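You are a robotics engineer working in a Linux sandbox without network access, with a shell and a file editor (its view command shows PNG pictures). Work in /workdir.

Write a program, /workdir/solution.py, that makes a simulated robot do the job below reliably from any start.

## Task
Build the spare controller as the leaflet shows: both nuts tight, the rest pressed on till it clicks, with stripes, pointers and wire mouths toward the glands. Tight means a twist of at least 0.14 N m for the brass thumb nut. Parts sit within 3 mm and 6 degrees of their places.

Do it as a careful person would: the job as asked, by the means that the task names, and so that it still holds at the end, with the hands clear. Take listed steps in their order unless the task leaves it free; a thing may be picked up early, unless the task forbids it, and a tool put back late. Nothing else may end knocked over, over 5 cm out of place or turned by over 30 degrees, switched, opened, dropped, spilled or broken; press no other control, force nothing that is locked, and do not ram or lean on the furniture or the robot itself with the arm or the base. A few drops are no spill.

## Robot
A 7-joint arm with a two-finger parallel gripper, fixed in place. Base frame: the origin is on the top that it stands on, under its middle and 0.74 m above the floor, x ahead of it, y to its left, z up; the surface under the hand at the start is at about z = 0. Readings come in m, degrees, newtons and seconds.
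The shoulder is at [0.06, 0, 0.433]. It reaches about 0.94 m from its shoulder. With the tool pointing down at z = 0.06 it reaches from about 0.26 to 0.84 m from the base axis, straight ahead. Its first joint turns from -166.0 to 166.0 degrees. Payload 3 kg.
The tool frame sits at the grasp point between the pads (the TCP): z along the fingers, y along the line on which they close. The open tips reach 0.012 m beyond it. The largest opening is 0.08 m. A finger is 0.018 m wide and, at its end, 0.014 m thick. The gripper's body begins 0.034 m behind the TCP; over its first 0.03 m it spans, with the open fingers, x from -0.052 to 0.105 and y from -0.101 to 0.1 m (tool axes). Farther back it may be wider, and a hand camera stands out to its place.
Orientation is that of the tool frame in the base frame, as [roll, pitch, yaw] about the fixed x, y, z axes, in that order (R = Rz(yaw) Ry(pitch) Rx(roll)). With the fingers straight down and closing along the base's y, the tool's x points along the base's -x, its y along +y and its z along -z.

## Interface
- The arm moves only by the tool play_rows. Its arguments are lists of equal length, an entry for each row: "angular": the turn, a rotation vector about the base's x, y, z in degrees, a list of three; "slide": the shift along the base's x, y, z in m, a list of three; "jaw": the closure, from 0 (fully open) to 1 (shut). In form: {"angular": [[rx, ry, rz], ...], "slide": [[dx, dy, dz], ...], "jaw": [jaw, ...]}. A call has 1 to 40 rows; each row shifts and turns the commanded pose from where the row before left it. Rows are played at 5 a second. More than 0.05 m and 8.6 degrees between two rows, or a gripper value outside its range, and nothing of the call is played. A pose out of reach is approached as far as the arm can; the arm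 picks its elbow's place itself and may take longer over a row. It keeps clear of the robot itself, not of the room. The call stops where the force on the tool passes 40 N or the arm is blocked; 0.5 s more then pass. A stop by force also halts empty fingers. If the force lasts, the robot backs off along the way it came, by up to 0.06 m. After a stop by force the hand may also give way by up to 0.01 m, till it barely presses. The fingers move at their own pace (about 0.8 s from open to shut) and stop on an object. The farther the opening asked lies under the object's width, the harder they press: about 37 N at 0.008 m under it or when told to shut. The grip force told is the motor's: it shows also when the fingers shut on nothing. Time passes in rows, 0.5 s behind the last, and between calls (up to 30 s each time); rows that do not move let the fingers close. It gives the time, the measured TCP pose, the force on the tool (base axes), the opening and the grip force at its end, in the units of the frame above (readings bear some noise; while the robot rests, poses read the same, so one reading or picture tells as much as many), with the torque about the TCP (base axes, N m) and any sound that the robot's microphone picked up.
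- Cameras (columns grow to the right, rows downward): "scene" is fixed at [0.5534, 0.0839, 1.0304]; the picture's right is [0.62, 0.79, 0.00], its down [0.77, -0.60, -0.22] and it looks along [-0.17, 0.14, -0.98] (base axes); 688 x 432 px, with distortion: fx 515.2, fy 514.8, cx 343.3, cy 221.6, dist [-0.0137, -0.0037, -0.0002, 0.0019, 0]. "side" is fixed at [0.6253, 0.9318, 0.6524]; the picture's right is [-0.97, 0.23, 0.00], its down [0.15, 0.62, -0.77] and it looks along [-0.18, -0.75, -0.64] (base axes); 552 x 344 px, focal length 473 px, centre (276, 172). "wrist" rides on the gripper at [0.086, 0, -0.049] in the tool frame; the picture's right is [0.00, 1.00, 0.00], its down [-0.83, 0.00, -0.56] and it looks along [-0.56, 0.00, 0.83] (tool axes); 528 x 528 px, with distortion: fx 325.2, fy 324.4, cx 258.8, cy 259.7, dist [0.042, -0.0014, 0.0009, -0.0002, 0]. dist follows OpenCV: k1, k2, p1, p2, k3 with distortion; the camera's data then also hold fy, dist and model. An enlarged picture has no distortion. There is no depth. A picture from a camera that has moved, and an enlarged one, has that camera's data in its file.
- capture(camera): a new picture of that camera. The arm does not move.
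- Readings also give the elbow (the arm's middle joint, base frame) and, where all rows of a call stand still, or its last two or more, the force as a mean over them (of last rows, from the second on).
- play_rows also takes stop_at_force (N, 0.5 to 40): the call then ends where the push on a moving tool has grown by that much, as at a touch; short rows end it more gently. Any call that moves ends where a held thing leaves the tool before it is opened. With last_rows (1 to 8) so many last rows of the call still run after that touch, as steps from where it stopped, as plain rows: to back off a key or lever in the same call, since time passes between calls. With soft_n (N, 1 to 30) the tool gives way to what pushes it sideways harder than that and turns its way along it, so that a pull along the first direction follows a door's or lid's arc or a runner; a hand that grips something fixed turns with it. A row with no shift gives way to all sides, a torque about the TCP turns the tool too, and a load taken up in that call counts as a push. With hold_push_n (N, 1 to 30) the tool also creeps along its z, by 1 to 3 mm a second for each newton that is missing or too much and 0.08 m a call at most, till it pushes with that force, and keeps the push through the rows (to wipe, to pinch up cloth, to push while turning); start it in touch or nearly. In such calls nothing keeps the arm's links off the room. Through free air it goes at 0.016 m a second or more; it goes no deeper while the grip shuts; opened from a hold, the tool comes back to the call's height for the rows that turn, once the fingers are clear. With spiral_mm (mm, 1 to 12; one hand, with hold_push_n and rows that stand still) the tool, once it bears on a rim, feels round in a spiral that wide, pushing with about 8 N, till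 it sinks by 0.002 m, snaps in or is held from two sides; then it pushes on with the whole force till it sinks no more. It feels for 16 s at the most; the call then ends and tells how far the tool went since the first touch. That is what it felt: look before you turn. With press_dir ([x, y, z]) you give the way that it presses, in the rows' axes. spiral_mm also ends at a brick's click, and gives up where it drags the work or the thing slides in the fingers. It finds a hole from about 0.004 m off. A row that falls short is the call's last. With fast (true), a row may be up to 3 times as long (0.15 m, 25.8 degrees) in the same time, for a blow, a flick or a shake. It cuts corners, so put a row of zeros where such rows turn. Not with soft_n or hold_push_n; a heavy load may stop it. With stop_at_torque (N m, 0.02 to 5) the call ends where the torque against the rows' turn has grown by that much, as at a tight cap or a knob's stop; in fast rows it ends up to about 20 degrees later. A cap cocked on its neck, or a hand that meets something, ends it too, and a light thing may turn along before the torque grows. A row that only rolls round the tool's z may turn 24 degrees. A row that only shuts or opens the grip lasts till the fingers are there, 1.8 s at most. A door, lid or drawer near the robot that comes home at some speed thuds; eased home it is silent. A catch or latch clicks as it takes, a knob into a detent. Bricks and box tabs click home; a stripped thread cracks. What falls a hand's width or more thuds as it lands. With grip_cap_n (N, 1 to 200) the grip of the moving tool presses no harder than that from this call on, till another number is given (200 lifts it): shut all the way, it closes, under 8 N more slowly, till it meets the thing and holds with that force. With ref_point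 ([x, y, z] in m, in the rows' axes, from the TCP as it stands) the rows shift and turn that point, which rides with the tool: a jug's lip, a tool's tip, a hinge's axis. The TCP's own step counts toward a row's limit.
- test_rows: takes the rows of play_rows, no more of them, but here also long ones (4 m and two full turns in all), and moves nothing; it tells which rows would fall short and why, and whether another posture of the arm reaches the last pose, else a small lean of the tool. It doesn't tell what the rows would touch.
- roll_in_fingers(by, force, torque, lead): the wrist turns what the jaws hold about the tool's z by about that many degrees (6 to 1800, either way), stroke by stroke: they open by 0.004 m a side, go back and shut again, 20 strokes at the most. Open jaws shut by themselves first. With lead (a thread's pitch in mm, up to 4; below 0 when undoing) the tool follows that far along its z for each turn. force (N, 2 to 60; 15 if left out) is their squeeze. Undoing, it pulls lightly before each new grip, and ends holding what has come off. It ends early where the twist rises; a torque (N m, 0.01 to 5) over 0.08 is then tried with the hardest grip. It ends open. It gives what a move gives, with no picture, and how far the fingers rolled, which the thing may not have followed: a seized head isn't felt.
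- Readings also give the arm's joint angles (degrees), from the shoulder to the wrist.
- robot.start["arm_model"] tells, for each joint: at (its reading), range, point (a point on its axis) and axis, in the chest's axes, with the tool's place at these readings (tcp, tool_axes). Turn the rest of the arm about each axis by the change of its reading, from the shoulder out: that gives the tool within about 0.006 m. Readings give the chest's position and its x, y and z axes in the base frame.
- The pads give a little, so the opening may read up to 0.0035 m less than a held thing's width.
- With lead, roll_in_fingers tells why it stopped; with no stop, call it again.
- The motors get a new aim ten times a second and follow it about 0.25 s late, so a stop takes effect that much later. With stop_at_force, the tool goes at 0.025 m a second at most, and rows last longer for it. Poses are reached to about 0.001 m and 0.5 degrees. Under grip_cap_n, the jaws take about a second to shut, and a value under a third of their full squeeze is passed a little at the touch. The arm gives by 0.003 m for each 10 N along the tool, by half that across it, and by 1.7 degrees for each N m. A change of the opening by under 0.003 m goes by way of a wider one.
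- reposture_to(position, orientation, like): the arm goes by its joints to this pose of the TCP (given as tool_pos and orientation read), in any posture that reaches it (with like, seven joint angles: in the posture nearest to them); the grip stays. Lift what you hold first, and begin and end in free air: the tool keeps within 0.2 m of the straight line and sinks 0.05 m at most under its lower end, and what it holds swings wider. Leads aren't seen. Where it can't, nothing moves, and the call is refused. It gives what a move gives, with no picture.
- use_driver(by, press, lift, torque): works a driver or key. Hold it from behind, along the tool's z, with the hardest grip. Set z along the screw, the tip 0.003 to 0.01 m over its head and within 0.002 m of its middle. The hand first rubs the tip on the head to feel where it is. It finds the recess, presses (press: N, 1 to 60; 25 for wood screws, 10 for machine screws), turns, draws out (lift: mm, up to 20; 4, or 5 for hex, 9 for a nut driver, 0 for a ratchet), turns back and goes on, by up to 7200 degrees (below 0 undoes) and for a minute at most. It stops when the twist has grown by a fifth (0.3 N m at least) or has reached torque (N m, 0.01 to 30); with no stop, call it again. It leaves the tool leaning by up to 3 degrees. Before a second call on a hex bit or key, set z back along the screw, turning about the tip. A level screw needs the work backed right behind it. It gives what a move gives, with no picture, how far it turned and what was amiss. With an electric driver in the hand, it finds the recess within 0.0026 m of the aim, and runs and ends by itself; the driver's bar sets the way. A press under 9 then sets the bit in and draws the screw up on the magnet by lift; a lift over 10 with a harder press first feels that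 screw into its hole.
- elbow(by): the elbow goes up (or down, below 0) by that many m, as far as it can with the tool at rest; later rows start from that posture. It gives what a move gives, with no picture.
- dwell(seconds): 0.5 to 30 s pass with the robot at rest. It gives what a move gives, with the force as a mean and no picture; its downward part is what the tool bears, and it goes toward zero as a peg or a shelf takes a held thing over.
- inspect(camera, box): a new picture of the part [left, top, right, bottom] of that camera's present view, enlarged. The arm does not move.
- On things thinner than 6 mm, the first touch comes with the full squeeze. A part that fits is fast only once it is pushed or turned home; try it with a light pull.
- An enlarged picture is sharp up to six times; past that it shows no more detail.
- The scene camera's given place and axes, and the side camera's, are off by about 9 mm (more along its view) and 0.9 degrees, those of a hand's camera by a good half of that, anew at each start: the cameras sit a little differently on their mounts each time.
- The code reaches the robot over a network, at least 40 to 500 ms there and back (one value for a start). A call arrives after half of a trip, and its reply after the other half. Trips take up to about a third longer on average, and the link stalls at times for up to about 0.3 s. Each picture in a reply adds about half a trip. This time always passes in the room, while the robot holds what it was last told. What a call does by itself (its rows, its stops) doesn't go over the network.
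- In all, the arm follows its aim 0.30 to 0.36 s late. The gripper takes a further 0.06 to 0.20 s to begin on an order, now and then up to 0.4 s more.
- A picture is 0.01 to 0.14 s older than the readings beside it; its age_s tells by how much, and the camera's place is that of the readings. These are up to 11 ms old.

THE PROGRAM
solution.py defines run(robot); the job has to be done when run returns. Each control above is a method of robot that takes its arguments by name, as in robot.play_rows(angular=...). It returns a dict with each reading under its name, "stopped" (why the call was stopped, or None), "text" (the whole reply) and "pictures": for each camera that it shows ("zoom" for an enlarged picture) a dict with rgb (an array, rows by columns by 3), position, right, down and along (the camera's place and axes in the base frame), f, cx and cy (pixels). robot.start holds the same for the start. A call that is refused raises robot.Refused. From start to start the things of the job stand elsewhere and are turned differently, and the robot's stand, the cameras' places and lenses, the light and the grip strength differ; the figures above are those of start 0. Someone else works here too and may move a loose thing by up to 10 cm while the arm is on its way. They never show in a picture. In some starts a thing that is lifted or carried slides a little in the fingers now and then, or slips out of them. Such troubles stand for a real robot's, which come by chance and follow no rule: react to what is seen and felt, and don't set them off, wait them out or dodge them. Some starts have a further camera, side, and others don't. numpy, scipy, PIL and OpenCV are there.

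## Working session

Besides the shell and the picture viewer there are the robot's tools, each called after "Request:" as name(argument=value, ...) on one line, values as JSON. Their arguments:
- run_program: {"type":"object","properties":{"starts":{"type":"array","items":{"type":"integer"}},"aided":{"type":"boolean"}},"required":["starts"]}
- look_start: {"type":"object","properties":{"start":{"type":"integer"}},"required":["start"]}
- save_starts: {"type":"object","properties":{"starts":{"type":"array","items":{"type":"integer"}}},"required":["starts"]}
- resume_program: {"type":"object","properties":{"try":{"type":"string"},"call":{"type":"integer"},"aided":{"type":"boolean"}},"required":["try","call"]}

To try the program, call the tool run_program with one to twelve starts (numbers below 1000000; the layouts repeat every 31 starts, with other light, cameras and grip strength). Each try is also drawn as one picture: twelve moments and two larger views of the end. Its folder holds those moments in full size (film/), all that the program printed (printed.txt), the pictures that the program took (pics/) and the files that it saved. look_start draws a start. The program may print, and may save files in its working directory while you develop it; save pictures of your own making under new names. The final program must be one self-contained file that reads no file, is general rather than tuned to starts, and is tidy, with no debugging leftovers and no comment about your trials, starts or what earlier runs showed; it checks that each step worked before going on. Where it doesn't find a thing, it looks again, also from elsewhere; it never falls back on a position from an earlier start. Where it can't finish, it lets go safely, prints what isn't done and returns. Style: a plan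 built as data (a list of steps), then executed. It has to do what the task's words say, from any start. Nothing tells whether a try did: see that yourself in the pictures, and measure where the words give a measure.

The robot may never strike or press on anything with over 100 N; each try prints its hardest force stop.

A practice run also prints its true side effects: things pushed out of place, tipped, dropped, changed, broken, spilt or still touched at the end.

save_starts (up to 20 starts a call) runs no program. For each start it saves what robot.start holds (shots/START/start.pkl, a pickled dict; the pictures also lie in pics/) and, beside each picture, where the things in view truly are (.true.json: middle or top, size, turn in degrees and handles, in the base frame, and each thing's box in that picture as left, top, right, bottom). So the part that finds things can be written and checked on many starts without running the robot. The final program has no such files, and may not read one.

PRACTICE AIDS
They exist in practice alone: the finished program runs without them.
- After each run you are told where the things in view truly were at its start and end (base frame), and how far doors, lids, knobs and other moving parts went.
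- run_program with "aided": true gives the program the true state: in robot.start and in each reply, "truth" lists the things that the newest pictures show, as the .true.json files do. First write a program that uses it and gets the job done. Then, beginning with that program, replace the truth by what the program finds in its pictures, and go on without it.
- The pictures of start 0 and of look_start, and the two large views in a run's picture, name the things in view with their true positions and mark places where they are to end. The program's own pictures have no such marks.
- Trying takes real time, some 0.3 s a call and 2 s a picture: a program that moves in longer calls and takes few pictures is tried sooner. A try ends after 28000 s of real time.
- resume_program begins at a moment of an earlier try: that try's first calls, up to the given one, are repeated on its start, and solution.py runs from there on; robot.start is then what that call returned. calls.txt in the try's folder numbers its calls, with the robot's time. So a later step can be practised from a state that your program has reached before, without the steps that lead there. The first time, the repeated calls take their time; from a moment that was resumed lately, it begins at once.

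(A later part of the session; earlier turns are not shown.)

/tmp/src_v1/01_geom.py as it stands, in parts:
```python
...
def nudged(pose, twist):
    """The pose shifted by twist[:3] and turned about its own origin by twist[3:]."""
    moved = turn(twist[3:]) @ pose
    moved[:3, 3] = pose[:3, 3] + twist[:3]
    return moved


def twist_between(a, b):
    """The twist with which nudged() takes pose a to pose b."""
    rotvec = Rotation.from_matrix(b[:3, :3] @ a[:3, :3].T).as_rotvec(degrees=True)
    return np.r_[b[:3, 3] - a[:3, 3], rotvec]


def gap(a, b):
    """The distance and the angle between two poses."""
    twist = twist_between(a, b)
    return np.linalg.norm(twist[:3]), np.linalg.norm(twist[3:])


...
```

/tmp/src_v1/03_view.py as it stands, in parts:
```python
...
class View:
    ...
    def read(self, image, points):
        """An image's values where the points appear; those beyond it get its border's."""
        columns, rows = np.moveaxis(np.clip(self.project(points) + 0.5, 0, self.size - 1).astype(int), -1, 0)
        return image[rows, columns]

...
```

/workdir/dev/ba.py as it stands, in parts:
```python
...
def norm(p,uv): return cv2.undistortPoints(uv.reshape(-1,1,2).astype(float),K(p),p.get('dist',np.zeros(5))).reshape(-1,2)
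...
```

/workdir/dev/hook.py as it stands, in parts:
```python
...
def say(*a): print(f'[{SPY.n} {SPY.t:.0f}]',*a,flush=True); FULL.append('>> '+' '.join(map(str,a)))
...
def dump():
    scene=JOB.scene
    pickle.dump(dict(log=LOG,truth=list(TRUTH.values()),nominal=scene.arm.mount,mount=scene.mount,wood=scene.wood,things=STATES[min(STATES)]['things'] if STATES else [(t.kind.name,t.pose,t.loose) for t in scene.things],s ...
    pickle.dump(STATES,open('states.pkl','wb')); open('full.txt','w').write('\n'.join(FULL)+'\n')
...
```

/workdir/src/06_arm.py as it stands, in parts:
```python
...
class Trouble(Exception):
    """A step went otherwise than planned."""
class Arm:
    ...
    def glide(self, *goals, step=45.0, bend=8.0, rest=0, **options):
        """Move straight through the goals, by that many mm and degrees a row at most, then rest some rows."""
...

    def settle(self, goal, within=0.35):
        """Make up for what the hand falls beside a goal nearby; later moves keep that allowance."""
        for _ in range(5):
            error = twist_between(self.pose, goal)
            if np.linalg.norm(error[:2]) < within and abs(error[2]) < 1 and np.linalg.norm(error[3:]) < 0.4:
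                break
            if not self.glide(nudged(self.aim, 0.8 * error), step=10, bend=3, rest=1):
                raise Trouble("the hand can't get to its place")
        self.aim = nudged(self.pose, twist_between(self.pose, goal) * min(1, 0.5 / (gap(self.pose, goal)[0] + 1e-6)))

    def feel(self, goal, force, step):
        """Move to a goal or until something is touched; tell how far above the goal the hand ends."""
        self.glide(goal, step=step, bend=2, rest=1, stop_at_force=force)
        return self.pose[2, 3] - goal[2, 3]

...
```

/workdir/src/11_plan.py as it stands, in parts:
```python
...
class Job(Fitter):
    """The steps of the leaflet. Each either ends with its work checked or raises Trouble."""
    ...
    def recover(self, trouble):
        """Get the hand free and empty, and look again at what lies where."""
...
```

```bash
cd /workdir; cat src/11_plan.py dev/hook.py dev/e.py dev/g1.py
```

```text
# ---------------------------------------------------------------- the job

class Job(Fitter):
    """The steps of the leaflet. Each either ends with its work checked or raises Trouble."""

    ATTEMPTS = 6

    def take_stock(self):
        self.scene.take_stock()

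    def clear_site(self):
        """Take away the parts that lie in the case or on the board."""
        for _ in range(8):
            sites = [(thing.kind.shape, inverse(thing.pose)) for thing in self.scene.of(CASE, BOARD)]
            lying = [part for part in self.scene.loose(*PARTS) for shape, back in sites
                     if shape.distance(apply(back, [part.centre]) * (1, 1, 0) + Z * (shape.low[2] + 1 + 4 * (shape is CASE.shape)))[0] < 0]
            if not lying:
                return
            self.fetch(lying, ways_round(lying[0].kind, []))
        raise Trouble("the case doesn't get empty")

    def set_board(self):
        seat = self.scene.case.pose @ shift(0, 0, POST)
        self.clear_site()
        for board in self.scene.loose(BOARD):
            self.scene.study_flat(board)
        self.insert(BOARD, [seat], 3)
        self.unload()
        board = self.let_go(5)
        if not self.sits(board, seat, 4):
            raise Trouble("the board doesn't lie on its posts")
        board.loose = False

    def seats(self, kind, places):
        """The seats at these places on the board that are still free."""
        seats = [self.scene.of(BOARD)[0].pose @ shift(place) for place in places]
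        fixed = [part for part in self.scene.of(kind) if not part.loose]
        return [seat for seat in seats if all(gap(seat, part.pose)[0] > 8 for part in fixed)]

    def fasten(self, kind, *places):
        while self.seats(kind, places):
            seat = self.insert(kind, self.seats(kind, places), 7)
            self.unload()
            nut = self.let_go(4)
            if not (self.screw(seat) and self.sits(nut, seat)):
                raise Trouble("the nut isn't tight on the board")
            nut.loose = False

    def press_on(self, kind, *places):
        while self.seats(kind, places):
            self.arm.sounds = ""
            seat = self.insert(kind, self.seats(kind, places), kind.entry - 2)
            self.arm.feel(above(seat @ inverse(self.arm.load.pose), -15), self.PRESS, 1)
            self.unload()
            part = self.let_go(2.2)
            if not self.arm.sounds:
                self.press_with_tips(part, seat)
            if not self.sits(part, seat):
                raise Trouble(f"the {kind.name} doesn't sit in its place")
            part.loose = False

    def recover(self, trouble):
        """Get the hand free and empty, and look again at what lies where."""
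        arm = self.arm
        place = trouble.args[1] if len(trouble.args) > 1 else arm.pose[:3, 3]
        if arm.load and arm.opening < arm.load.width - 4.5:
            arm.load = None
        if arm.load:
            self.set_down()
        if self.scene.case:
            self.scene.search(place)

    def perform(self, step):
        """Do a step, recovering from what goes wrong; return the last trouble if it can't be done."""
        trouble = None
        for attempt in range(self.ATTEMPTS):
            self.whim = 0.7 * attempt
            try:
                if trouble:
                    self.recover(trouble)
                step.action(self, *step.arguments)
                return None
            except Trouble as new:
                trouble = new
                print(f"{step.title}: {trouble.args[0]}")
        return trouble

    def withdraw(self):
        """Leave the hand empty and high above the table."""
        try:
            if self.arm.load:
                self.set_down()
            self.scene.go(turn(Z * heading(self.arm.pose[:3, 3])) @ shift(430, 0, 330) @ pointing_down(180))
        except Trouble as trouble:
            print(trouble.args[0])


def step(title, action, *arguments):
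    return SimpleNamespace(title=title, action=action, arguments=arguments)


PLAN = [  # places are in the board's frame
    step("find the things", Job.take_stock),
    step("board onto the studs", Job.set_board),
    step("both nuts tight", Job.fasten, NUT, *((x, y, 2) for x, y in STUDS)),
    step("both capacitors", Job.press_on, CAPACITOR, (-36, 33, SOCKET), (-4, 33, SOCKET)),
    step("relay", Job.press_on, RELAY, (-52, -2, SOCKET)),
    step("fuse", Job.press_on, FUSE, (38, 0, SOCKET)),
    step("two-way plug", Job.press_on, PLUGS[2], (-50, -36, SOCKET)),
    step("three-way plug", Job.press_on, PLUGS[3], (-12, -36, SOCKET)),
    step("four-way plug", Job.press_on, PLUGS[4], (32, -36, SOCKET)),
    step("both knobs", Job.press_on, KNOB, (34, 34, 10.5), (66, 34, 10.5)),
]


def run(robot):
    job = Job(robot)
    for number, step in enumerate(PLAN):
        if job.perform(step):
            print("Not done:", "; ".join(left.title for left in PLAN[number:]))
            break
    else:
        print("The controller is built.")
    job.withdraw()


# ======== development only
import pickle,time,os,traceback,resource
np.set_printoptions(precision=2,suppress=True,linewidth=200)
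LOG=[]; TRUTH={}; STATES={}; FULL=[]; RESUME=None; ONLY=None
NAMES={'capacitor':'capac','relay':'relay','fuse':'blade fuse','2-way plug':'two-way','3-way plug':'three-way','4-way plug':'four-way','knob':'control knob','thumb nut':'thumb nut','circuit board':'circuit b','short holder':'short parts','long holder':'long parts'}
KINDS={k.name:k for k in (CASE,BOARD,SHORT_HOLDER,LONG_HOLDER,LEAFLET,PLATE,*PARTS)}
BORING=('t','tool_pos','orientation','contact_force','ft_torque','gripper_width','grasp_force','joint angles','elbow','chest position','chest axes','stops so far',"joints allow a turn about the tool's z of")
class Spy:
    def __init__(s,r): s.r=r; s.start=r.start; s.Refused=r.Refused; s.n=0; s.truth=[]; s.t=0; s.tag=''
    def __getattr__(s,name):
        f=getattr(s.r,name)
        def call(**k):
            s.n+=1; r=f(**k); s.t=r.get('t',s.t)
            if name in('capture','inspect'):
                s.truth=r.get('truth') or []
                for t in s.truth:
                    if 'centre' in t: TRUTH[t['name'],tuple(np.round(t['centre'],2))]=t
                p=dict(list(r['pictures'].values())[0]); p['rgb']=cv2.imencode('.png',p['rgb'])[1]; L=JOB.arm.load
                LOG.append(dict(n=s.n,pic=p,tool=pose_of(r) if 'tool_pos' in r else None,truth=s.truth,w=r.get('gripper_width'),load=L and (L.kind.name,L.pose),tag='/'.join(STACK),things=[(t.kind.name,t.pose) for t in JOB.scene.things]))
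            else:
                o={a:b for a,b in k.items() if a not in('slide','angular','jaw')}
                FULL.append(f"{s.n} {s.t:.0f} {'/'.join(STACK[-3:])} {name if name!='play_rows' else len(k['jaw'])} {o or ''} {np.round(pose_of(r)[:3,3],1)} F{r['contact_force']} w{r['gripper_width']*1000:.1f} "+' | '.join(l for l in r['text'].split('\n') if l.split(':')[0] not in BORING))
            return r
        return call
def say(*a): print(f'[{SPY.n} {SPY.t:.0f}]',*a,flush=True); FULL.append('>> '+' '.join(map(str,a)))
def note(*a): FULL.append('>> '+' '.join(map(str,a)))
def versus(kind,pose):
    T=[t for t in SPY.truth if NAMES.get(kind.name,'??') in t['name'] and 'centre' in t]
    if not T: return ''
    c=apply(pose,kind.shape.middle); t=min(T,key=lambda t:np.linalg.norm(np.array(t['centre'])*1000-c))
    dy=(heading(pose[:3,0])-t['yaw']+180)%360-180; dy=0 if not kind.alike else (dy+90)%180-90 if kind.alike==180 else dy
    return f"err {(c-np.array(t['centre'])*1000).round(1)} yaw {dy:.0f} tilt {angle(pose[:3,2],Z):.0f}/{t['tilt']}"
STACK=[]
def wrap(owner,name,after=None,stack=False):
    f=owner[name] if isinstance(owner,dict) else getattr(owner,name)
    def g(*a,**k):
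        if stack: STACK.append(name)
        try: r=f(*a,**k)
        finally:
            if stack: STACK.pop()
        if after: after(r,*a,**k)
        return r
    if isinstance(owner,dict): owner[name]=g
    else: setattr(owner,name,g)
def dump():
    scene=JOB.scene
    pickle.dump(dict(log=LOG,truth=list(TRUTH.values()),nominal=scene.arm.mount,mount=scene.mount,wood=scene.wood,things=STATES[min(STATES)]['things'] if STATES else [(t.kind.name,t.pose,t.loose) for t in scene.things],start={k:v for k,v in SPY.start.items() if k!='pictures'}),open('log.pkl','wb'))
    pickle.dump(STATES,open('states.pkl','wb')); open('full.txt','w').write('\n'.join(FULL)+'\n')
def keep(title):
    S=JOB.scene; B=S.bench
    if B: STATES[SPY.n]=dict(title=title,things=[(t.kind.name,t.pose,t.loose) for t in S.things],mount=S.mount,nominal=JOB.arm.mount,wood=S.wood,heights=np.uint16(B.heights[::5,::5]),bare=np.packbits(B.bare),top=np.packbits(B.top),aim=JOB.arm.aim,jaw=JOB.arm.jaw,start=START)
def restore(st):
    S=JOB.scene; S.things=[]
    for n,p,l in st['things']: S.add(KINDS[n],p).loose=l
    S.case=S.of(CASE)[0]; S.mount=st['mount']; JOB.arm.mount=st['nominal']; S.wood=st['wood']; JOB.arm.jaw=st['jaw']
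    B=S.bench=Bench.__new__(Bench); rows,columns=np.indices(np.array(Terrain.CELLS)//5); B.places=np.dstack([columns+.5,rows+.5,0*rows])*5+np.r_[Terrain.CORNER,0]
    B.heights=cv2.resize(np.float32(st['heights']),Terrain.CELLS[::-1],interpolation=cv2.INTER_NEAREST); B.bare,B.top=(np.unpackbits(st[k]).reshape(rows.shape)>0 for k in('bare','top'))
for n in 'come_down pick examine swivel let_go restudy set_down enter unload park press_with_tips sits screw recover'.split(): wrap(Job,n,stack=True)
for n in 'go study study_flat confirm survey'.split(): wrap(Scene,n,stack=True)
wrap(Arm,'settle',lambda r,s,g,**k: note('settled',twist_between(g,s.pose).round(2)),True)
wrap(globals(),'calibrate',lambda r,p,v,n: note('calibrate',round(r[2],3),twist_between(n,r[1]).round(1),round(heading(r[0][:3,0]),1)))
wrap(globals(),'find_flat',lambda r,k,*a: note('flat',k.name,round(r[1],2),r[0] is not None and versus(k,r[0])))
LAST={}
wrap(globals(),'likeness',lambda r,*a: LAST.__setitem__('like',r))
wrap(globals(),'fit_edges',lambda r,*a,**k: LAST.__setitem__('fit',r))
wrap(Scene,'study',lambda r,s,place,paint: (note if r else say)('study',paint,place.round(),r and (r.kind.name,versus(r.kind,r.pose),round(LAST['like'][paint],2))))
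def conf(f):
    def g(s,t):
        p=t.pose; r=f(s,t); (note if r else say)('confirm',t.kind.name,r,twist_between(p,LAST['fit'][0]).round(1),round(LAST['fit'][1].mean(),2),round(LAST['like'][t.kind.paint],2),versus(t.kind,t.pose)); return r
    return g
Scene.confirm=conf(Scene.confirm)
wrap(globals(),'fit_hold',lambda r,k,p,*a: note('hold',k.name,'moved',twist_between(p@shift(k.centre),r[0]@shift(k.centre)).round(1),round(r[1],2),versus(k,JOB.arm.pose@r[0])))
wrap(Job,'sits',lambda r,s,t,seat,*a: (note if r else say)('sits',t.kind.name,r,twist_between(seat,t.pose).round(1),round(LAST['fit'][1].mean(),2),round(LAST['like'][t.kind.paint],2),versus(t.kind,t.pose),s.arm.sounds))
wrap(Job,'enter',lambda r,s,seat,w: (note if r else say)('enter',s.arm.load.kind.name,r,twist_between(seat@inverse(s.arm.load.pose),s.arm.pose).round(1)))
def gf(r,s,t,*a): note('grasp',t.kind.name,t.centre.round(),round(r.cost,1),r.cost<np.inf and f"lean {r.hold.lean:.0f} w {r.hold.width:.0f} bite {r.hold.bite:.1f} spare {r.spare} swivel {r.swivel}")
wrap(Planner,'grasp_for',gf)
def perf(f):
    def g(s,st):
        global RESUME
        if RESUME:
            if st.title!=RESUME['title']: return None
            restore(RESUME); RESUME=None
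        if ONLY and ONLY[0]<=0: return None
        if ONLY: ONLY[0]-=1
        keep(st.title); note('STEP',st.title); r=f(s,st); dump(); return r
    return g
Job.perform=perf(Job.perform)
_init=Job.__init__
def init(s,robot):
    global JOB; JOB=s; _init(s,robot)
Job.__init__=init
_run=run
def run(robot):
    global SPY,START
    SPY=Spy(robot); START={k:v for k,v in robot.start.items() if k!='pictures'}; t0=time.time(); c0=time.process_time()
    if RESUME:
        START=RESUME['start']; SPY.start={**robot.start,'arm_model':START['arm_model'],'chest position':START['chest position'],'pictures':{'wrist':START['lens']}}
    else: START['lens']={**robot.start['pictures']['wrist'],'rgb':np.zeros((528,528,0))}
    try: _run(SPY)
    except Exception: traceback.print_exc(); print(traceback.format_exc()[-900:])
    finally: dump(); say('end',len(LOG),'pictures',round(time.time()-t0),'s real',round(time.process_time()-c0),'s cpu',resource.getrusage(0).ru_maxrss//1000,'MB')
import sys; sys.path.insert(0,'/workdir/dev')
from tools import *
use(globals())
import time
KINDS={k.name:k for k in (CASE,BOARD,SHORT_HOLDER,LONG_HOLDER,LEAFLET,PLATE,*PARTS)}
NAMES={'capacitor':'capac','relay':'relay','fuse':'blade fuse','2-way plug':'two-way','3-way plug':'three-way','4-way plug':'four-way','knob':'control knob','thumb nut':'thumb nut','circuit board':'circuit b','short holder':'short parts','long holder':'long parts'}
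def grid(ims,n,s):
    ims=[cv2.resize(i,(s,s),interpolation=cv2.INTER_AREA) for i in ims]; ims+=[ims[0]*0]*(-len(ims)%n)
    return np.vstack([np.hstack(ims[i:i+n]) for i in range(0,len(ims),n)])
def view_of(D,i,fringe=4.):
    l=D['log'][i]; p=dict(l['pic']); p['rgb']=cv2.imdecode(p['rgb'],1); v=View(p,camera_pose(p)@inverse(D['nominal']),D['mount'])
    for s in (0,180): v.usable[v.covered(FINGER.solids,v.tool@turn(Z*s)@shift(0,(l['w'] if l['w'] is not None else .08)*500,0),fringe*v.focus/100)]=0
    return v
class FakeArm:
    def __init__(s,D): s.kinematics=Kinematics(D['start']); s.mount=D['nominal']; s.load=None; s.joints=np.array(D['start']['joint angles']); s.pose=pose_of(D['start'])
def scene_of(D,wide=True):
    S=Scene(FakeArm(D)); S.mount=D['mount']; S.wood=D['wood']; S.things=[Thing(KINDS[t[0]],t[1]) for t in D['things']]; S.case=S.of(CASE)[0]
    if wide:
        S.wide=[view_of(D,i) for i in range(20)]
        for i,v in enumerate(S.wide): judge_paints(v,S.wood,v.focus/(480 if i<8 else 400 if i<16 else 280))
        fixed=[t for t in S.things if t.kind not in PARTS]; S.claim(S.wide,fixed); S.bench=Bench(S.wide,fixed)
    return S
def truths(D,kind): return [np.array(t['centre'])*1000 for t in D['truth'] if NAMES[kind.name] in t['name']]
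from e import *
import resource
SEATS={CAPACITOR:[(-36,33,10),(-4,33,10)],RELAY:[(-52,-2,10)],FUSE:[(38,0,10)],PLUGS[2]:[(-50,-36,10)],PLUGS[3]:[(-12,-36,10)],PLUGS[4]:[(32,-36,10)],KNOB:[(34,34,10.5),(66,34,10.5)],NUT:[(-72,36,2),(72,-14,2)]}
def show(g,t0,extra=''):
    t=g.thing; s=f"{t.kind.name:13} r{np.hypot(*t.centre[:2]):4.0f} z{t.centre[2]:3.0f} t{angle(t.pose[:3,2],Z):3.0f} cost {g.cost:5.1f}"
    if g.cost<np.inf:
        T=t.pose@inverse(g.hold.pose); s+=f" lean{g.hold.lean:4.0f} tilt{angle(-T[:3,2],Z):3.0f} w{g.hold.width:3.0f} bite{g.hold.bite:4.1f} gap{g.spare} {'swivel' if g.swivel else ''}"
    print(s,extra,f"{time.time()-t0:.1f}s")
for r in sys.argv[1:]:
    D=load(r); S=scene_of(D); P=Planner(S); print('==',r)
    for t in S.of(*PARTS): S.bench.forget(t.centre,t.kind.shape.radius+12)
    for t in S.of(*PARTS):
        c=apply(inverse(S.case.pose),t.centre)
        if abs(c[0])<96 and abs(c[1])<65:
            t0=time.time(); g=P.grasp_for(t,ways_round(t.kind,[])); show(g,t0,'clear')
            S.things.remove(t)
            if g.cost<np.inf: t.pose=P.resting_place(g.hold)@g.hold.pose; print('   to',t.centre.round(),angle(t.pose[:3,2],Z).round()); S.things.append(t)
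    B=S.case.pose@shift(0,0,16)
    for kind,seats in [(BOARD,[(0,0,0)]),(NUT,SEATS[NUT])]+[(k,v) for k,v in SEATS.items() if k is not NUT]:
        seats=[B@shift(s) for s in seats]
        for t in S.of(kind)[:len(seats)]:
            t0=time.time(); g=P.grasp_for(t,ways_round(kind,seats)); ex=''; k=0; S.things.remove(t)
            if g.cost<np.inf:
                h=g.hold
                if g.swivel:
                    p=P.swivel_path(h); ex+='nopath ' if p is None else f"at {apply(inverse(S.case.pose),p[-1][:3,3]).round()[:2]} "; h=h.swivelled(h.lean)
                c=P.choices(h,ways_round(kind,seats)); ex+=str([round(float(x.min(initial=99)),1) for x in c]); k=c[0].argmin()*len(seats)//c[0].size
            show(g,t0,ex); t.pose=seats.pop(k); S.things.append(t)
print(resource.getrusage(0).ru_maxrss//1000,'MB',len(FINGER_POINTS),len(PALM_POINTS))
```

```bash
cd /workdir; grep -v ' [a-z_/]*go [0-9]' runs/022*/full.txt | sed -n '/STEP board/,$p' | cut -c1-260; tail -3 /tmp/mem.log; cat tab.py | head -30
```

```text
>> STEP board onto the studs
>> grasp 3-way plug [553. 210.  24.] 0.0 lean -0 w 24 bite 8.8 spare 6.0 swivel False
113 284 pick/go elbow {'by': 0.3} [553.1 206.7  86.3] F[0.0, 0.0, 1.0] w80.0 out of reach, approached as far as the arm can: row 1
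114 285 pick 1 {'grip_cap_n': 200} [553.1 206.7  86.3] F[-0.4, 0.1, -0.1] w36.0 mean force: [-0.11, 0.19, 0.13]
>> confirm 3-way plug True [ 0.2 -0.1 -0.  -0.   0.  -0. ] 0.59 1.88 err [-0.7 -0.7  0.1] yaw 0 tilt 0/0
116 288 pick/come_down 9 {'stop_at_force': 5} [552.6 208.4  54.3] F[0.4, 0.0, 0.3] w36.0 
117 289 pick/come_down/settle 2  [554.4 207.3  54.5] F[0.0, -0.1, 0.4] w36.0 
118 290 pick/come_down/settle 2  [554.3 207.4  54.6] F[0.0, 0.1, 0.2] w36.0 
119 292 pick/come_down/settle 2  [552.7 207.2  54.5] F[0.4, -0.5, 0.0] w36.0 
120 293 pick/come_down/settle 2  [554.3 207.5  54.5] F[-0.2, 0.0, -0.4] w36.0 
121 294 pick/come_down/settle 2  [554.  207.6  54.4] F[-0.3, -0.5, 0.1] w36.0 
>> settled [ 0.34  0.26  0.11 -0.26 -0.33  0.05]
122 298 pick 16 {'stop_at_force': 4} [553.5 206.6  24.4] F[-0.3, -0.9, -0.5] w36.0 
123 299 pick 1 {'grip_cap_n': 200} [553.5 206.6  24.3] F[0.5, 0.2, -1.0] w23.2 mean force: [-0.08, -0.06, -0.11]
124 300 pick 3  [553.4 206.9  36.1] F[-0.3, 0.7, 0.1] w23.2 
125 302 pick 5  [552.9 207.   84.8] F[-0.5, -0.7, 0.3] w23.2 
126 303  1 {'grip_cap_n': 200} [553.7 207.7  85.1] F[0.2, 0.2, -0.7] w23.2 mean force: [0.2, -0.36, -0.24]
128 312 set_down/go elbow {'by': 0.3} [349.4 430.1  77. ] F[0.1, 0.7, 0.2] w23.2 out of reach, approached as far as the arm can: row 1
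129 316 set_down 14 {'stop_at_force': 4} [348.9 429.5  24. ] F[-0.8, -0.5, -0.3] w23.2 
130 318 set_down 15 {'stop_at_force': 2.5} [348.6 429.3  16.4] F[0.3, 0.2, 1.0] w23.2 stopped in row 11: the force on the tool changed by as much as was asked; the commanded pose now lies on the row's line, as far along as the tool got
>> study green [347. 426.  16.] ('3-way plug', 'err [-0.  -0.7  0.2] yaw -0 tilt 0/0', np.float64(2.03))
>> flat circuit board 0.53 err [-0.8 -0.3  0. ] yaw 0 tilt 0/0
>> grasp circuit board [530. 401.  13.] 0.0 lean -0 w 18 bite 8.8 spare 6.0 swivel False
148 363 pick 1 {'grip_cap_n': 200} [530.9 399.3  86.9] F[-0.7, -0.5, 0.2] w30.0 mean force: [-0.01, 0.13, 0.01]
>> confirm circuit board True [-0.1 -0.3  0.  -0.   0.   0. ] 0.5 2.18 err [-0.8 -0.6  0. ] yaw 1 tilt 0/0
150 366 pick/come_down 9 {'stop_at_force': 5} [531.7 400.1  57.3] F[0.0, -1.4, 0.5] w30.0 
151 367 pick/come_down/settle 2  [530.7 399.3  56.3] F[-0.5, -0.6, 0.8] w30.0 
>> settled [-0.07 -0.33 -0.2   0.08  0.06  0.09]
152 371 pick 16 {'stop_at_force': 4} [530.3 399.5  26.6] F[0.6, 0.5, 0.5] w30.0 
153 372 pick 1 {'grip_cap_n': 200} [530.3 399.5  26.7] F[-1.1, -0.9, 2.2] w17.6 mean force: [-0.12, 0.08, 0.18]
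154 374 pick 3  [530.1 399.5  38.5] F[0.1, 0.5, -1.7] w17.6 
155 375 pick 4  [529.5 400.1  85.9] F[-0.2, -1.0, -1.2] w17.6 
156 376  1 {'grip_cap_n': 200} [529.7 400.1  86.3] F[-0.1, -0.6, -1.8] w17.6 mean force: [0.26, -0.07, -0.92]
>> hold circuit board moved [-0.1 -0.4 -0.5  0.2  0.   0.1] 0.4 err [-0.4 -1.1  0.5] yaw -0 tilt 0/0
159 383 enter/come_down 12 {'stop_at_force': 5} [547.4 213.6  59.2] F[0.2, 0.3, -2.1] w17.6 
160 384 enter/come_down/settle 2  [547.3 215.1  59.7] F[0.0, 0.5, -1.6] w17.6 
161 385 enter/come_down/settle 2  [547.3 215.   59.2] F[-0.3, 0.6, -1.7] w17.6 
162 386 enter/come_down/settle 2  [546.6 214.2  59.9] F[0.3, 0.3, -1.7] w17.6 
163 387 enter/come_down/settle 2  [547.4 213.7  60.5] F[-0.3, 0.3, -1.8] w17.6 
164 389 enter/come_down/settle 2  [547.1 215.4  59.6] F[-0.5, 0.2, -0.7] w17.6 
>> settled [-0.18  0.9  -0.12 -0.07 -0.01 -0.19]
165 392 enter 20 {'stop_at_force': 4} [547.3 214.3  47.4] F[1.4, -1.4, -1.8] w17.6 stopped in row 15: the force on the tool changed by as much as was asked; the commanded pose now lies on the row's line, as far along as the tool got
166 410 enter 3 {'hold_push_n': 10, 'spiral_mm': 4, 'press_dir': [0, 0, -1]} [547.8 213.3  42.3] F[-4.6, -4.8, 8.7] w17.6 mean force: [0.22, -0.36, 6.52] | the tool went since the first touch: [0.0002, -0.0011, -0.0003]
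>> enter circuit board True [ 0.5 -1.2  0.1  0.1  0.4  0.1]
167 411 unload 4  [547.3 213.3  42.3] F[-1.5, 0.2, 0.8] w17.6 mean force: [-0.92, 0.68, 0.92]
>> sits circuit board True [ 0.6 -0.3  0.1 -0.1 -0.   0.4] 0.45 2.19 err [-1.2 -0.9  0.1] yaw 0 tilt 0/0 
22:44:08 Mem: 3987 301 3761 13 98 3686 25000 1.5 python3.13 13472 0.5 process_api 4144 0.0 sh
22:44:38 Mem: 3987 301 3760 13 98 3685 25000 1.5 python3.13 13472 0.5 process_api 4144 0.0 sh
22:45:08 Mem: 3987 267 3821 13 45 3719 25000 1.5 python3.13 13472 0.5 process_api 4144 0.0 sh
import json,glob,pickle
def truth(s):
    out={}
    for c in ['scene','wrist','side']:
        try: d=json.load(open(f'shots/{s}/pics/000_{c}.true.json'))
        except: continue
        for t in d['things']:
            out[(t['name'],tuple(t.get('centre',t.get('top',[0]))))]=t
    return list(out.values())
if __name__=='__main__':
  for s in range(31):
    T=truth(s)
    print('==',s, end=' ')
    print(' | '.join(f"{t['name'].replace(' terminal plug','').replace('control ','').replace('brass thumb ','').replace('capacitor','cap').replace('blade ','').replace(' parts holder','').replace('circuit ','')} {int(t['centre'][0]*1000)},{int(t['centre'][1]*1000)},{int(t['centre'][2]*1000)} y{int(t['yaw'])} t{t['tilt']}" for t in T))
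```

```bash
cd /workdir; python3 - <<'E'
import re
p='src/06_arm.py'; s=open(p).read()
old=s[s.index('    def settle('):s.index('    def feel(')]
new='''    def settle(self, goal):
        """Make up for what the hand falls beside a goal nearby; later moves keep that allowance."""
        for _ in range(2):
            error = twist_between(self.pose, goal)
            if np.linalg.norm(error[:2]) < 0.8 and abs(error[2]) < 1.5 and np.linalg.norm(error[3:]) < 0.7:
                break
            if not self.glide(nudged(self.aim, 0.6 * error), step=10, bend=3, rest=1):
                raise Trouble("the hand can't get to its place")
        self.aim = nudged(self.pose, twist_between(self.pose, goal) * min(1, 1.5 / (gap(self.pose, goal)[0] + 1e-6)))

'''
s=s.replace(old,new); open(p,'w').write(s)
p='dev/hook.py'; s=open(p).read()
s=s.replace("r=f(s,st); dump(); return r","r=f(s,st); dump()\n        if r and GOON and s.scene.case:\n            say('GIVEN UP',st.title)\n            try: s.recover(r)\n            except Trouble as t: say(t)\n            return None\n        return r")
s=s.replace("ONLY=None\n","ONLY=None; GOON=False\n")
open(p,'w').write(s)
E
cat > /tmp/x.py <<'E'
GOON=True; Job.ATTEMPTS=2
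E
./mk dev/hook.py /tmp/x.py; python3 -c "import solution"
```

```text
(no output)
```

Request:
run_program(starts=[0,32,33,34], aided=true)

```text
start 0: the program ran to its end; ended at 2625 s after 918 calls; force stops 0; side effects: none; picture: runs/024_start0/film.png
truly, at the start (base frame, m): circuit board middle [0.531, 0.401, 0.013], turned -143.0 degrees; capacitor middle [0.373, -0.146, 0.011], turned 50.0 degrees; capacitor middle [0.348, 0.112, 0.011], turned 8.0 degrees; relay middle [0.405, 0.19, 0.009], turned -177.0 degrees; blade fuse middle [0.279, 0.218, 0.004], turned 96.0 degrees; two-way terminal plug middle [0.251, 0.062, 0.012], turned 76.0 degrees; three-way terminal plug middle [0.554, 0.211, 0.02], turned 6.0 degrees; four-way terminal plug middle [0.457, -0.082, 0.012], turned 66.0 degrees; control knob middle [0.421, 0.335, 0.009], turned -123.0 degrees; control knob middle [0.652, 0.17, 0.009], turned 37.0 degrees; brass thumb nut middle [0.445, 0.286, 0.01], turned 143.0 degrees; brass thumb nut middle [0.708, 0.276, 0.01], turned -28.0 degrees; leaflet middle [0.711, 0.016, 0.133], turned -134.0 degrees; long parts holder middle [0.35, 0.046, 0.007], turned -135.0 degrees; short parts holder middle [0.424, 0.0, 0.007], turned -135.0 degrees
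truly, at the end (base frame, m): circuit board middle [0.549, 0.215, 0.029], turned -135.0 degrees; capacitor middle [0.579, 0.222, 0.034], turned -138.0 degrees; capacitor middle [0.348, 0.112, 0.011], turned 8.0 degrees; relay middle [0.584, 0.254, 0.035], turned 45.0 degrees; blade fuse middle [0.522, 0.189, 0.033], turned -135.0 degrees; two-way terminal plug middle [0.559, 0.276, 0.031], turned -135.0 degrees; three-way terminal plug middle [0.532, 0.249, 0.031], turned -135.0 degrees; four-way terminal plug middle [0.501, 0.218, 0.031], turned -135.0 degrees; control knob middle [0.526, 0.145, 0.035], turned -132.0 degrees; control knob middle [0.327, 0.422, 0.009], turned -11.0 degrees; brass thumb nut middle [0.487, 0.175, 0.027], turned 71.0 degrees; brass thumb nut middle [0.624, 0.241, 0.027], turned -47.0 degrees; long parts holder middle [0.35, 0.046, 0.007], turned -135.0 degrees; short parts holder middle [0.424, 0.0, 0.007], turned -135.0 degrees
both capacitors: the capacitor is no longer in the fingers
[301 1184] sits capacitor False [-0.4  0.3 -0.3  0.3 -0.1 -3.9] 0.1 1.56 err [  7.1 -12.    2. ] yaw -4 tilt 0/39 
both capacitors: the capacitor doesn't sit in its place
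[301 1184] GIVEN UP both capacitors
[317 1213] study black [571. 312.  22.] None
[323 1225] study black [622. 264.  22.] None
[331 1245] study black [928. 153.  40.] None
[337 1261] study black [526. 291.   4.] None
[383 1346] study black [565. 309.  31.] None
[389 1360] study black [349.  84.   4.] None
[395 1376] study black [625. 261.  22.] None
[401 1390] study black [451.  27.  13.] None
[596 1883] sits knob False [-0.2 -0.4  0.4 -0.5 -0.1  4.3] 0.51 0.27 err [-0.7 -0.8  0.3] yaw 1 tilt 1/0 heard: snap
both knobs: the knob doesn't sit in its place
[610 1913] study black [565. 312.  22.] None
[616 1925] study black [448. 198.  13.] None
[623 1943] study black [199. 447.  49.] None
[629 1954] study black [358. 609.  49.] None
[635 1969] study black [565. 312.  22.] None
[641 1984] study black [448. 198.  13.] None
[648 1998] study black [199. 447.  49.] None
[654 2012] study black [358. 609.  49.] None
[698 2101] study black [565. 312.  31.] None
[704 2114] study black [526. 141.  31.] None
[710 2130] study black [349.  87.   4.] None
[716 2144] study black [394.  87.   4.] None
[722 2162] study black [565. 312.  31.] None
[729 2180] study black [526. 141.  31.] None
[735 2195] study black [349.  87.   4.] None
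[741 2211] study black [394.  87.   4.] None
both knobs: something is under the hand
[757 2259] GIVEN UP both knobs
[788 2333] study black [568. 312.  22.] None
[794 2351] study black [184. 426.  49.] None
[800 2365] study black [451. 198.  22.] None
[807 2381] study black [361. 612.  49.] None
[813 2393] study black [568. 312.  22.] None
[819 2407] study black [184. 426.  49.] None
[825 2421] study black [451. 198.  22.] None
[831 2433] study black [361. 612.  49.] None
[874 2512] study black [568. 312.  22.] None
[880 2526] study black [526. 141.  31.] None
[887 2544] study black [349.  84.   4.] None
[893 2560] study black [625. 261.  22.] None
[899 2574] study black [568. 312.  22.] None
[905 2587] study black [526. 141.  31.] None
[911 2605] study black [349.  84.   4.] None
[917 2621] study black [625. 261.  22.] None
The controller is built.
[918 2625] end 304 pictures 3567 s real 334 s cpu 600 MB

start 32: the program ran to its end; ended at 3342 s after 1101 calls; force stops 0; side effects: none; picture: runs/024_start32/film.png
truly, at the start (base frame, m): circuit board middle [0.683, 0.418, 0.013], turned -136.0 degrees; capacitor middle [0.325, -0.162, 0.011], turned 156.0 degrees; capacitor middle [0.211, 0.14, 0.011], turned 162.0 degrees; relay middle [0.402, 0.328, 0.009], turned 72.0 degrees; blade fuse middle [0.321, 0.136, 0.004], turned 90.0 degrees; two-way terminal plug middle [0.362, 0.24, 0.012], turned 147.0 degrees; three-way terminal plug middle [0.491, 0.213, 0.02], turned 40.0 degrees; four-way terminal plug middle [0.308, 0.311, 0.012], turned -9.0 degrees; control knob middle [0.5, 0.44, 0.009], turned 131.0 degrees; control knob middle [0.776, 0.296, 0.009], turned 142.0 degrees; brass thumb nut middle [0.695, 0.287, 0.01],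 turned -106.0 degrees; brass thumb nut middle [0.399, 0.199, 0.01], turned -126.0 degrees; long parts holder middle [0.35, 0.046, 0.007], turned -135.0 degrees; short parts holder middle [0.424, 0.0, 0.007], turned -135.0 degrees
truly, at the end (base frame, m): circuit board middle [0.548, 0.216, 0.029], turned -135.0 degrees; capacitor middle [0.606, 0.22, 0.037], turned -86.0 degrees; capacitor middle [0.211, 0.14, 0.011], turned 162.0 degrees; relay middle [0.584, 0.255, 0.035], turned 45.0 degrees; blade fuse middle [0.521, 0.19, 0.033], turned 45.0 degrees; two-way terminal plug middle [0.558, 0.277, 0.031], turned -135.0 degrees; three-way terminal plug middle [0.531, 0.251, 0.031], turned -135.0 degrees; four-way terminal plug middle [0.5, 0.22, 0.031], turned -135.0 degrees; control knob middle [0.525, 0.146, 0.035], turned -134.0 degrees; control knob middle [0.548, 0.168, 0.035], turned -134.0 degrees; brass thumb nut middle [0.624, 0.241, 0.027], turned -86.0 degrees; brass thumb nut middle [0.487, 0.175, 0.027], turned -32.0 degrees; long parts holder middle [0.35, 0.046, 0.007], turned -135.0 degrees; short parts holder middle [0.424, 0.0, 0.007], turned -135.0 degrees
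 black [589. 141.  31.] None
[471 1671] study black [631. 186.  22.] None
[477 1690] study brass [487. 171.  31.] None
[518 1775] study black [613. 219.  40.] None
[525 1791] study black [568. 312.  31.] None
[534 1818] study black [ -32. -342.   49.] None
[543 1838] study black [   1. -351.   40.] None
[551 1866] study brass [487. 174.  31.] None
[557 1883] study brass [403. 333.  13.] None
[563 1898] study brass [331. 123.  13.] None
[569 1912] study brass [334. 147.   4.] None
[753 2410] sits knob False [ 0.2 -0.2  0.5 -0.7 -0.1  2.9] 0.47 -0.44 err [-0.5  0.1  0.5] yaw 2 tilt 1/0 heard: snap
both knobs: the knob doesn't sit in its place
[768 2445] study black [451. 198.  22.] None
[775 2460] study black [613. 216.  40.] None
[781 2477] study black [565. 312.  22.] None
[787 2492] study black [643. 246.   4.] None
[793 2508] study black [451. 198.  22.] None
[800 2523] study black [613. 216.  40.] None
[806 2542] study black [565. 312.  22.] None
[812 2557] study black [643. 246.   4.] None
[818 2569] study brass [487. 174.  31.] None
[862 2660] study black [613. 219.  40.] None
[872 2691] study black [-170. -378.   13.] None
[879 2713] study black [-116. -447.   13.] None
[888 2738] study black [ -29. -339.   49.] None
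[897 2767] study black [613. 219.  40.] None
[905 2794] study black [-170. -378.   13.] None
[911 2815] study black [-116. -447.   13.] None
[917 2832] study black [ -29. -339.   49.] None
[928 2872] study brass [487. 174.  31.] None
both knobs: no knob is to be seen
[928 2872] GIVEN UP both knobs
[950 2939] study black [619. 222.  31.] None
[957 2956] study black [571. 315.  22.] None
[963 2969] study black [451. 195.  22.] None
[970 2989] study black [388. 639.  49.] None
[976 3005] study black [619. 222.  31.] None
[982 3021] study black [571. 315.  22.] None
[988 3036] study black [451. 195.  22.] None
[994 3054] study black [388. 639.  49.] None
[1000 3071] study brass [487. 174.  31.] None
[1009 3099] study brass [-107. -510.   49.] None
[1049 3188] study black [613. 216.  40.] None
[1055 3204] study black [568. 312.  22.] None
[1061 3218] study black [451. 198.  22.] None
[1068 3242] study black [ 238. -210.   49.] None
[1075 3262] study black [613. 216.  40.] None
[1081 3282] study black [568. 312.  22.] None
[1088 3302] study black [451. 198.  22.] None
[1094 3320] study black [ 238. -210.   49.] None
[1100 3337] study brass [487. 174.  31.] None
The controller is built.
[1101 3342] end 388 pictures 4180 s real 414 s cpu 632 MB

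start 33: the program ran to its end; ended at 4340 s after 1580 calls; force stops 0; side effects: none; picture: runs/024_start33/film.png
truly, at the start (base frame, m): circuit board middle [0.477, 0.136, 0.013], turned -177.0 degrees; capacitor middle [0.464, 0.3, 0.019], turned -158.0 degrees; capacitor middle [0.776, 0.137, 0.011], turned 98.0 degrees; relay middle [0.595, 0.08, 0.009], turned -1.0 degrees; blade fuse middle [0.199, 0.214, 0.004], turned 33.0 degrees; two-way terminal plug middle [0.676, 0.464, 0.012], turned -169.0 degrees; three-way terminal plug middle [0.607, 0.218, 0.007], turned -6.0 degrees; four-way terminal plug middle [0.64, 0.199, 0.012], turned -36.0 degrees; control knob middle [0.266, 0.339, 0.009], turned -48.0 degrees; control knob middle [0.215, 0.382, 0.009], turned 173.0 degrees; brass thumb nut middle [0.533, 0.262, 0.01], turned 29.0 degrees; brass thumb nut middle [0.515, 0.387, 0.01], turned -8.0 degrees; leaflet middle [0.431, 0.526, 0.133], turned -2.0 degrees
truly, at the end (base frame, m): circuit board middle [0.41, 0.284, 0.029], turned 0.0 degrees; capacitor middle [0.425, 0.051, 0.011], turned -13.0 degrees; capacitor middle [0.416, 0.305, 0.039], turned 22.0 degrees; relay middle [0.358, 0.282, 0.035], turned 0.0 degrees; blade fuse middle [0.199, 0.214, 0.004], turned 33.0 degrees; two-way terminal plug middle [0.36, 0.248, 0.031], turned 0.0 degrees; three-way terminal plug middle [0.4, 0.236, 0.031], turned 0.0 degrees; four-way terminal plug middle [0.442, 0.248, 0.031], turned 0.0 degrees; control knob middle [0.476, 0.318, 0.035], turned 1.0 degrees; control knob middle [0.444, 0.318, 0.035], turned 1.0 degrees; brass thumb nut middle [0.482, 0.271, 0.027], turned -13.0 degrees; brass thumb nut middle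 [0.338, 0.321, 0.028], turned 86.0 degrees; leaflet middle [0.431, 0.526, 0.133], turned -2.0 degrees; short parts holder middle [0.65, 0.35, 0.007], turned 0.0 degrees
902 2676] study black [ 861. -365.   22.] None
fuse: the fingers have no room at the fuse
[902 2676] GIVEN UP fuse
[951 2784] study black [312. 256.   4.] None
[957 2805] study black [645. 592.  49.] None
[964 2828] study black [ 792. -194.   40.] None
[964 2828] study black [642. 628.  22.] None
[996 2911] sits 2-way plug False [-0.7 -1.   1.4 -6.7  0.3  0.2] 0.54 2.07 err [0.2 1.  1.1] yaw 0 tilt 7/7 heard: snap
two-way plug: the 2-way plug doesn't sit in its place
[1014 2953] study black [ 279. -119.   49.] None
[1021 2970] study black [498. 334.  22.] None
[1027 2983] study black [504. 292.   4.] None
[1033 3000] study black [411. 310.  49.] None
[1078 3108] study black [594. 559.  49.] None
[1086 3132] study black [576. 574.  22.] None
[1086 3132] study black [618. 616.  40.] None
[1086 3132] study black [597. 643.   4.] None
[1188 3387] sits 3-way plug False [ 0.  -0.2 -0.3 -1.9 -0.   0.2] 0.15 2.16 err [-1.1 15.4 -0.5] yaw 0 tilt 2/118 
three-way plug: the 3-way plug doesn't sit in its place
[1203 3427] study black [ 414. -131.   49.] None
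[1209 3441] study black [327. 232.  22.] None
[1215 3457] study black [ 360. -140.   49.] None
[1221 3471] study black [ 561. -125.   49.] None
[1262 3561] study black [495. 232.  22.] None
[1268 3575] study black [498. 292.  22.] None
[1274 3589] study black [312. 256.   4.] None
[1280 3609] study black [ 789. -197.   49.] None
[1283 3620] confirm 3-way plug False [ 0.8  0.   0.  -0.   0.   0.1] 0.1 0.91 err [-1.1 15.4 -0.5] yaw 0 tilt 2/118
three-way plug: the 3-way plug isn't where it was
[1283 3620] GIVEN UP three-way plug
[1299 3657] study black [ 651. -146.   49.] None
[1305 3674] study black [657. 271.   4.] None
[1311 3691] study black [ 471. -125.   49.] None
[1317 3703] study black [ 480. -155.   31.] None
[1369 3832] study black [591. 565.  49.] None
[1375 3850] study black [ 795. -191.   40.] None
[1381 3866] study black [ 828. -203.    4.] None
[1387 3877] study black [ 879. -230.   40.] None
four-way plug: the 4-way plug is no longer in the fingers
[1418 3951] study black [ 444. -113.   49.] None
[1424 3966] study black [ 441. -137.   40.] None
[1430 3981] study black [495. 232.  22.] None
[1436 3995] study black [372. -98.  49.] None
[1484 4107] study black [594. 559.  49.] None
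[1486 4112] study black [621. 616.  40.] None
[1486 4112] study black [600. 643.   4.] None
[1493 4131] study black [ 825. -245.    4.] None
The controller is built.
[1580 4340] end 572 pictures 4995 s real 502 s cpu 752 MB

start 34: the program ran to its end; ended at 3152 s after 1308 calls; force stops 1, the hardest at 40 N; side effects: none; picture: runs/024_start34/film.png
truly, at the start (base frame, m): circuit board middle [0.155, 0.387, 0.013], turned -179.0 degrees; capacitor middle [0.28, 0.248, 0.011], turned -15.0 degrees; capacitor middle [0.412, 0.384, 0.019], turned -96.0 degrees; relay middle [0.653, 0.463, 0.012], turned -157.0 degrees; blade fuse middle [0.637, 0.198, 0.004], turned 112.0 degrees; two-way terminal plug middle [0.389, 0.343, 0.02], turned 91.0 degrees; three-way terminal plug middle [0.522, 0.289, 0.012], turned 152.0 degrees; four-way terminal plug middle [0.384, 0.149, 0.012], turned -41.0 degrees; control knob middle [0.509, 0.223, 0.009], turned -155.0 degrees; control knob middle [0.395, 0.456, 0.009], turned -146.0 degrees; brass thumb nut middle [0.329, 0.461, 0.01], turned 92.0 degrees; brass thumb nut middle [0.462, 0.149, 0.01], turned -55.0 degrees; long parts holder middle [0.67, 0.315, 0.007], turned 0.0 degrees
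truly, at the end (base frame, m): circuit board middle [0.155, 0.387, 0.013], turned -179.0 degrees; capacitor middle [0.28, 0.248, 0.011], turned -15.0 degrees; capacitor middle [0.412, 0.384, 0.019], turned -96.0 degrees; relay middle [0.653, 0.463, 0.012], turned -157.0 degrees; blade fuse middle [0.117, 0.386, 0.017], turned 1.0 degrees; two-way terminal plug middle [0.549, 0.052, 0.012], turned -90.0 degrees; three-way terminal plug middle [0.432, -0.012, 0.012], turned 120.0 degrees; four-way terminal plug middle [0.654, 0.041, 0.012], turned -60.0 degrees; control knob middle [0.595, 0.119, 0.009], turned 61.0 degrees; control knob middle [0.098, 0.594, 0.009], turned -91.0 degrees; brass thumb nut middle [0.193, 0.543, 0.01], turned 92.0 degrees; brass thumb nut middle [0.013, 0.532, 0.01], turned 151.0 degrees
board onto the studs: the fingers have no room at the capacitor
board onto the studs: the fingers have no room at the capacitor
[150 402] GIVEN UP board onto the studs
both nuts tight: no way was found to hold the thumb nut over its place
both nuts tight: no way was found to hold the thumb nut over its place
[358 899] GIVEN UP both nuts tight
both capacitors: something is under the hand
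both capacitors: the hand met something on its way
[378 947] GIVEN UP both capacitors
relay: the fingers have no room at the relay
relay: the fingers have no room at the relay
[399 993] GIVEN UP relay
[436 1084] sits fuse False [-2.2  0.7 -1.  -0.7 -0.5 -1. ] 0.46 1.99 err [ 0.7  0.4 -1.2] yaw -0 tilt 1/1 heard: snap
fuse: the fuse doesn't sit in its place
two-way plug: no way was found to hold the 2-way plug over its place
two-way plug: no way was found to hold the 2-way plug over its place
[676 1633] GIVEN UP two-way plug
three-way plug: no way was found to hold the 3-way plug over its place
three-way plug: no way was found to hold the 3-way plug over its place
[881 2108] GIVEN UP three-way plug
four-way plug: no way was found to hold the 4-way plug over its place
four-way plug: no way was found to hold the 4-way plug over its place
[1083 2582] GIVEN UP four-way plug
both knobs: no way was found to hold the knob over its place
both knobs: no way was found to hold the knob over its place
[1297 3119] GIVEN UP both knobs
The controller is built.
[1308 3152] end 292 pictures 3760 s real 449 s cpu 569 MB
```

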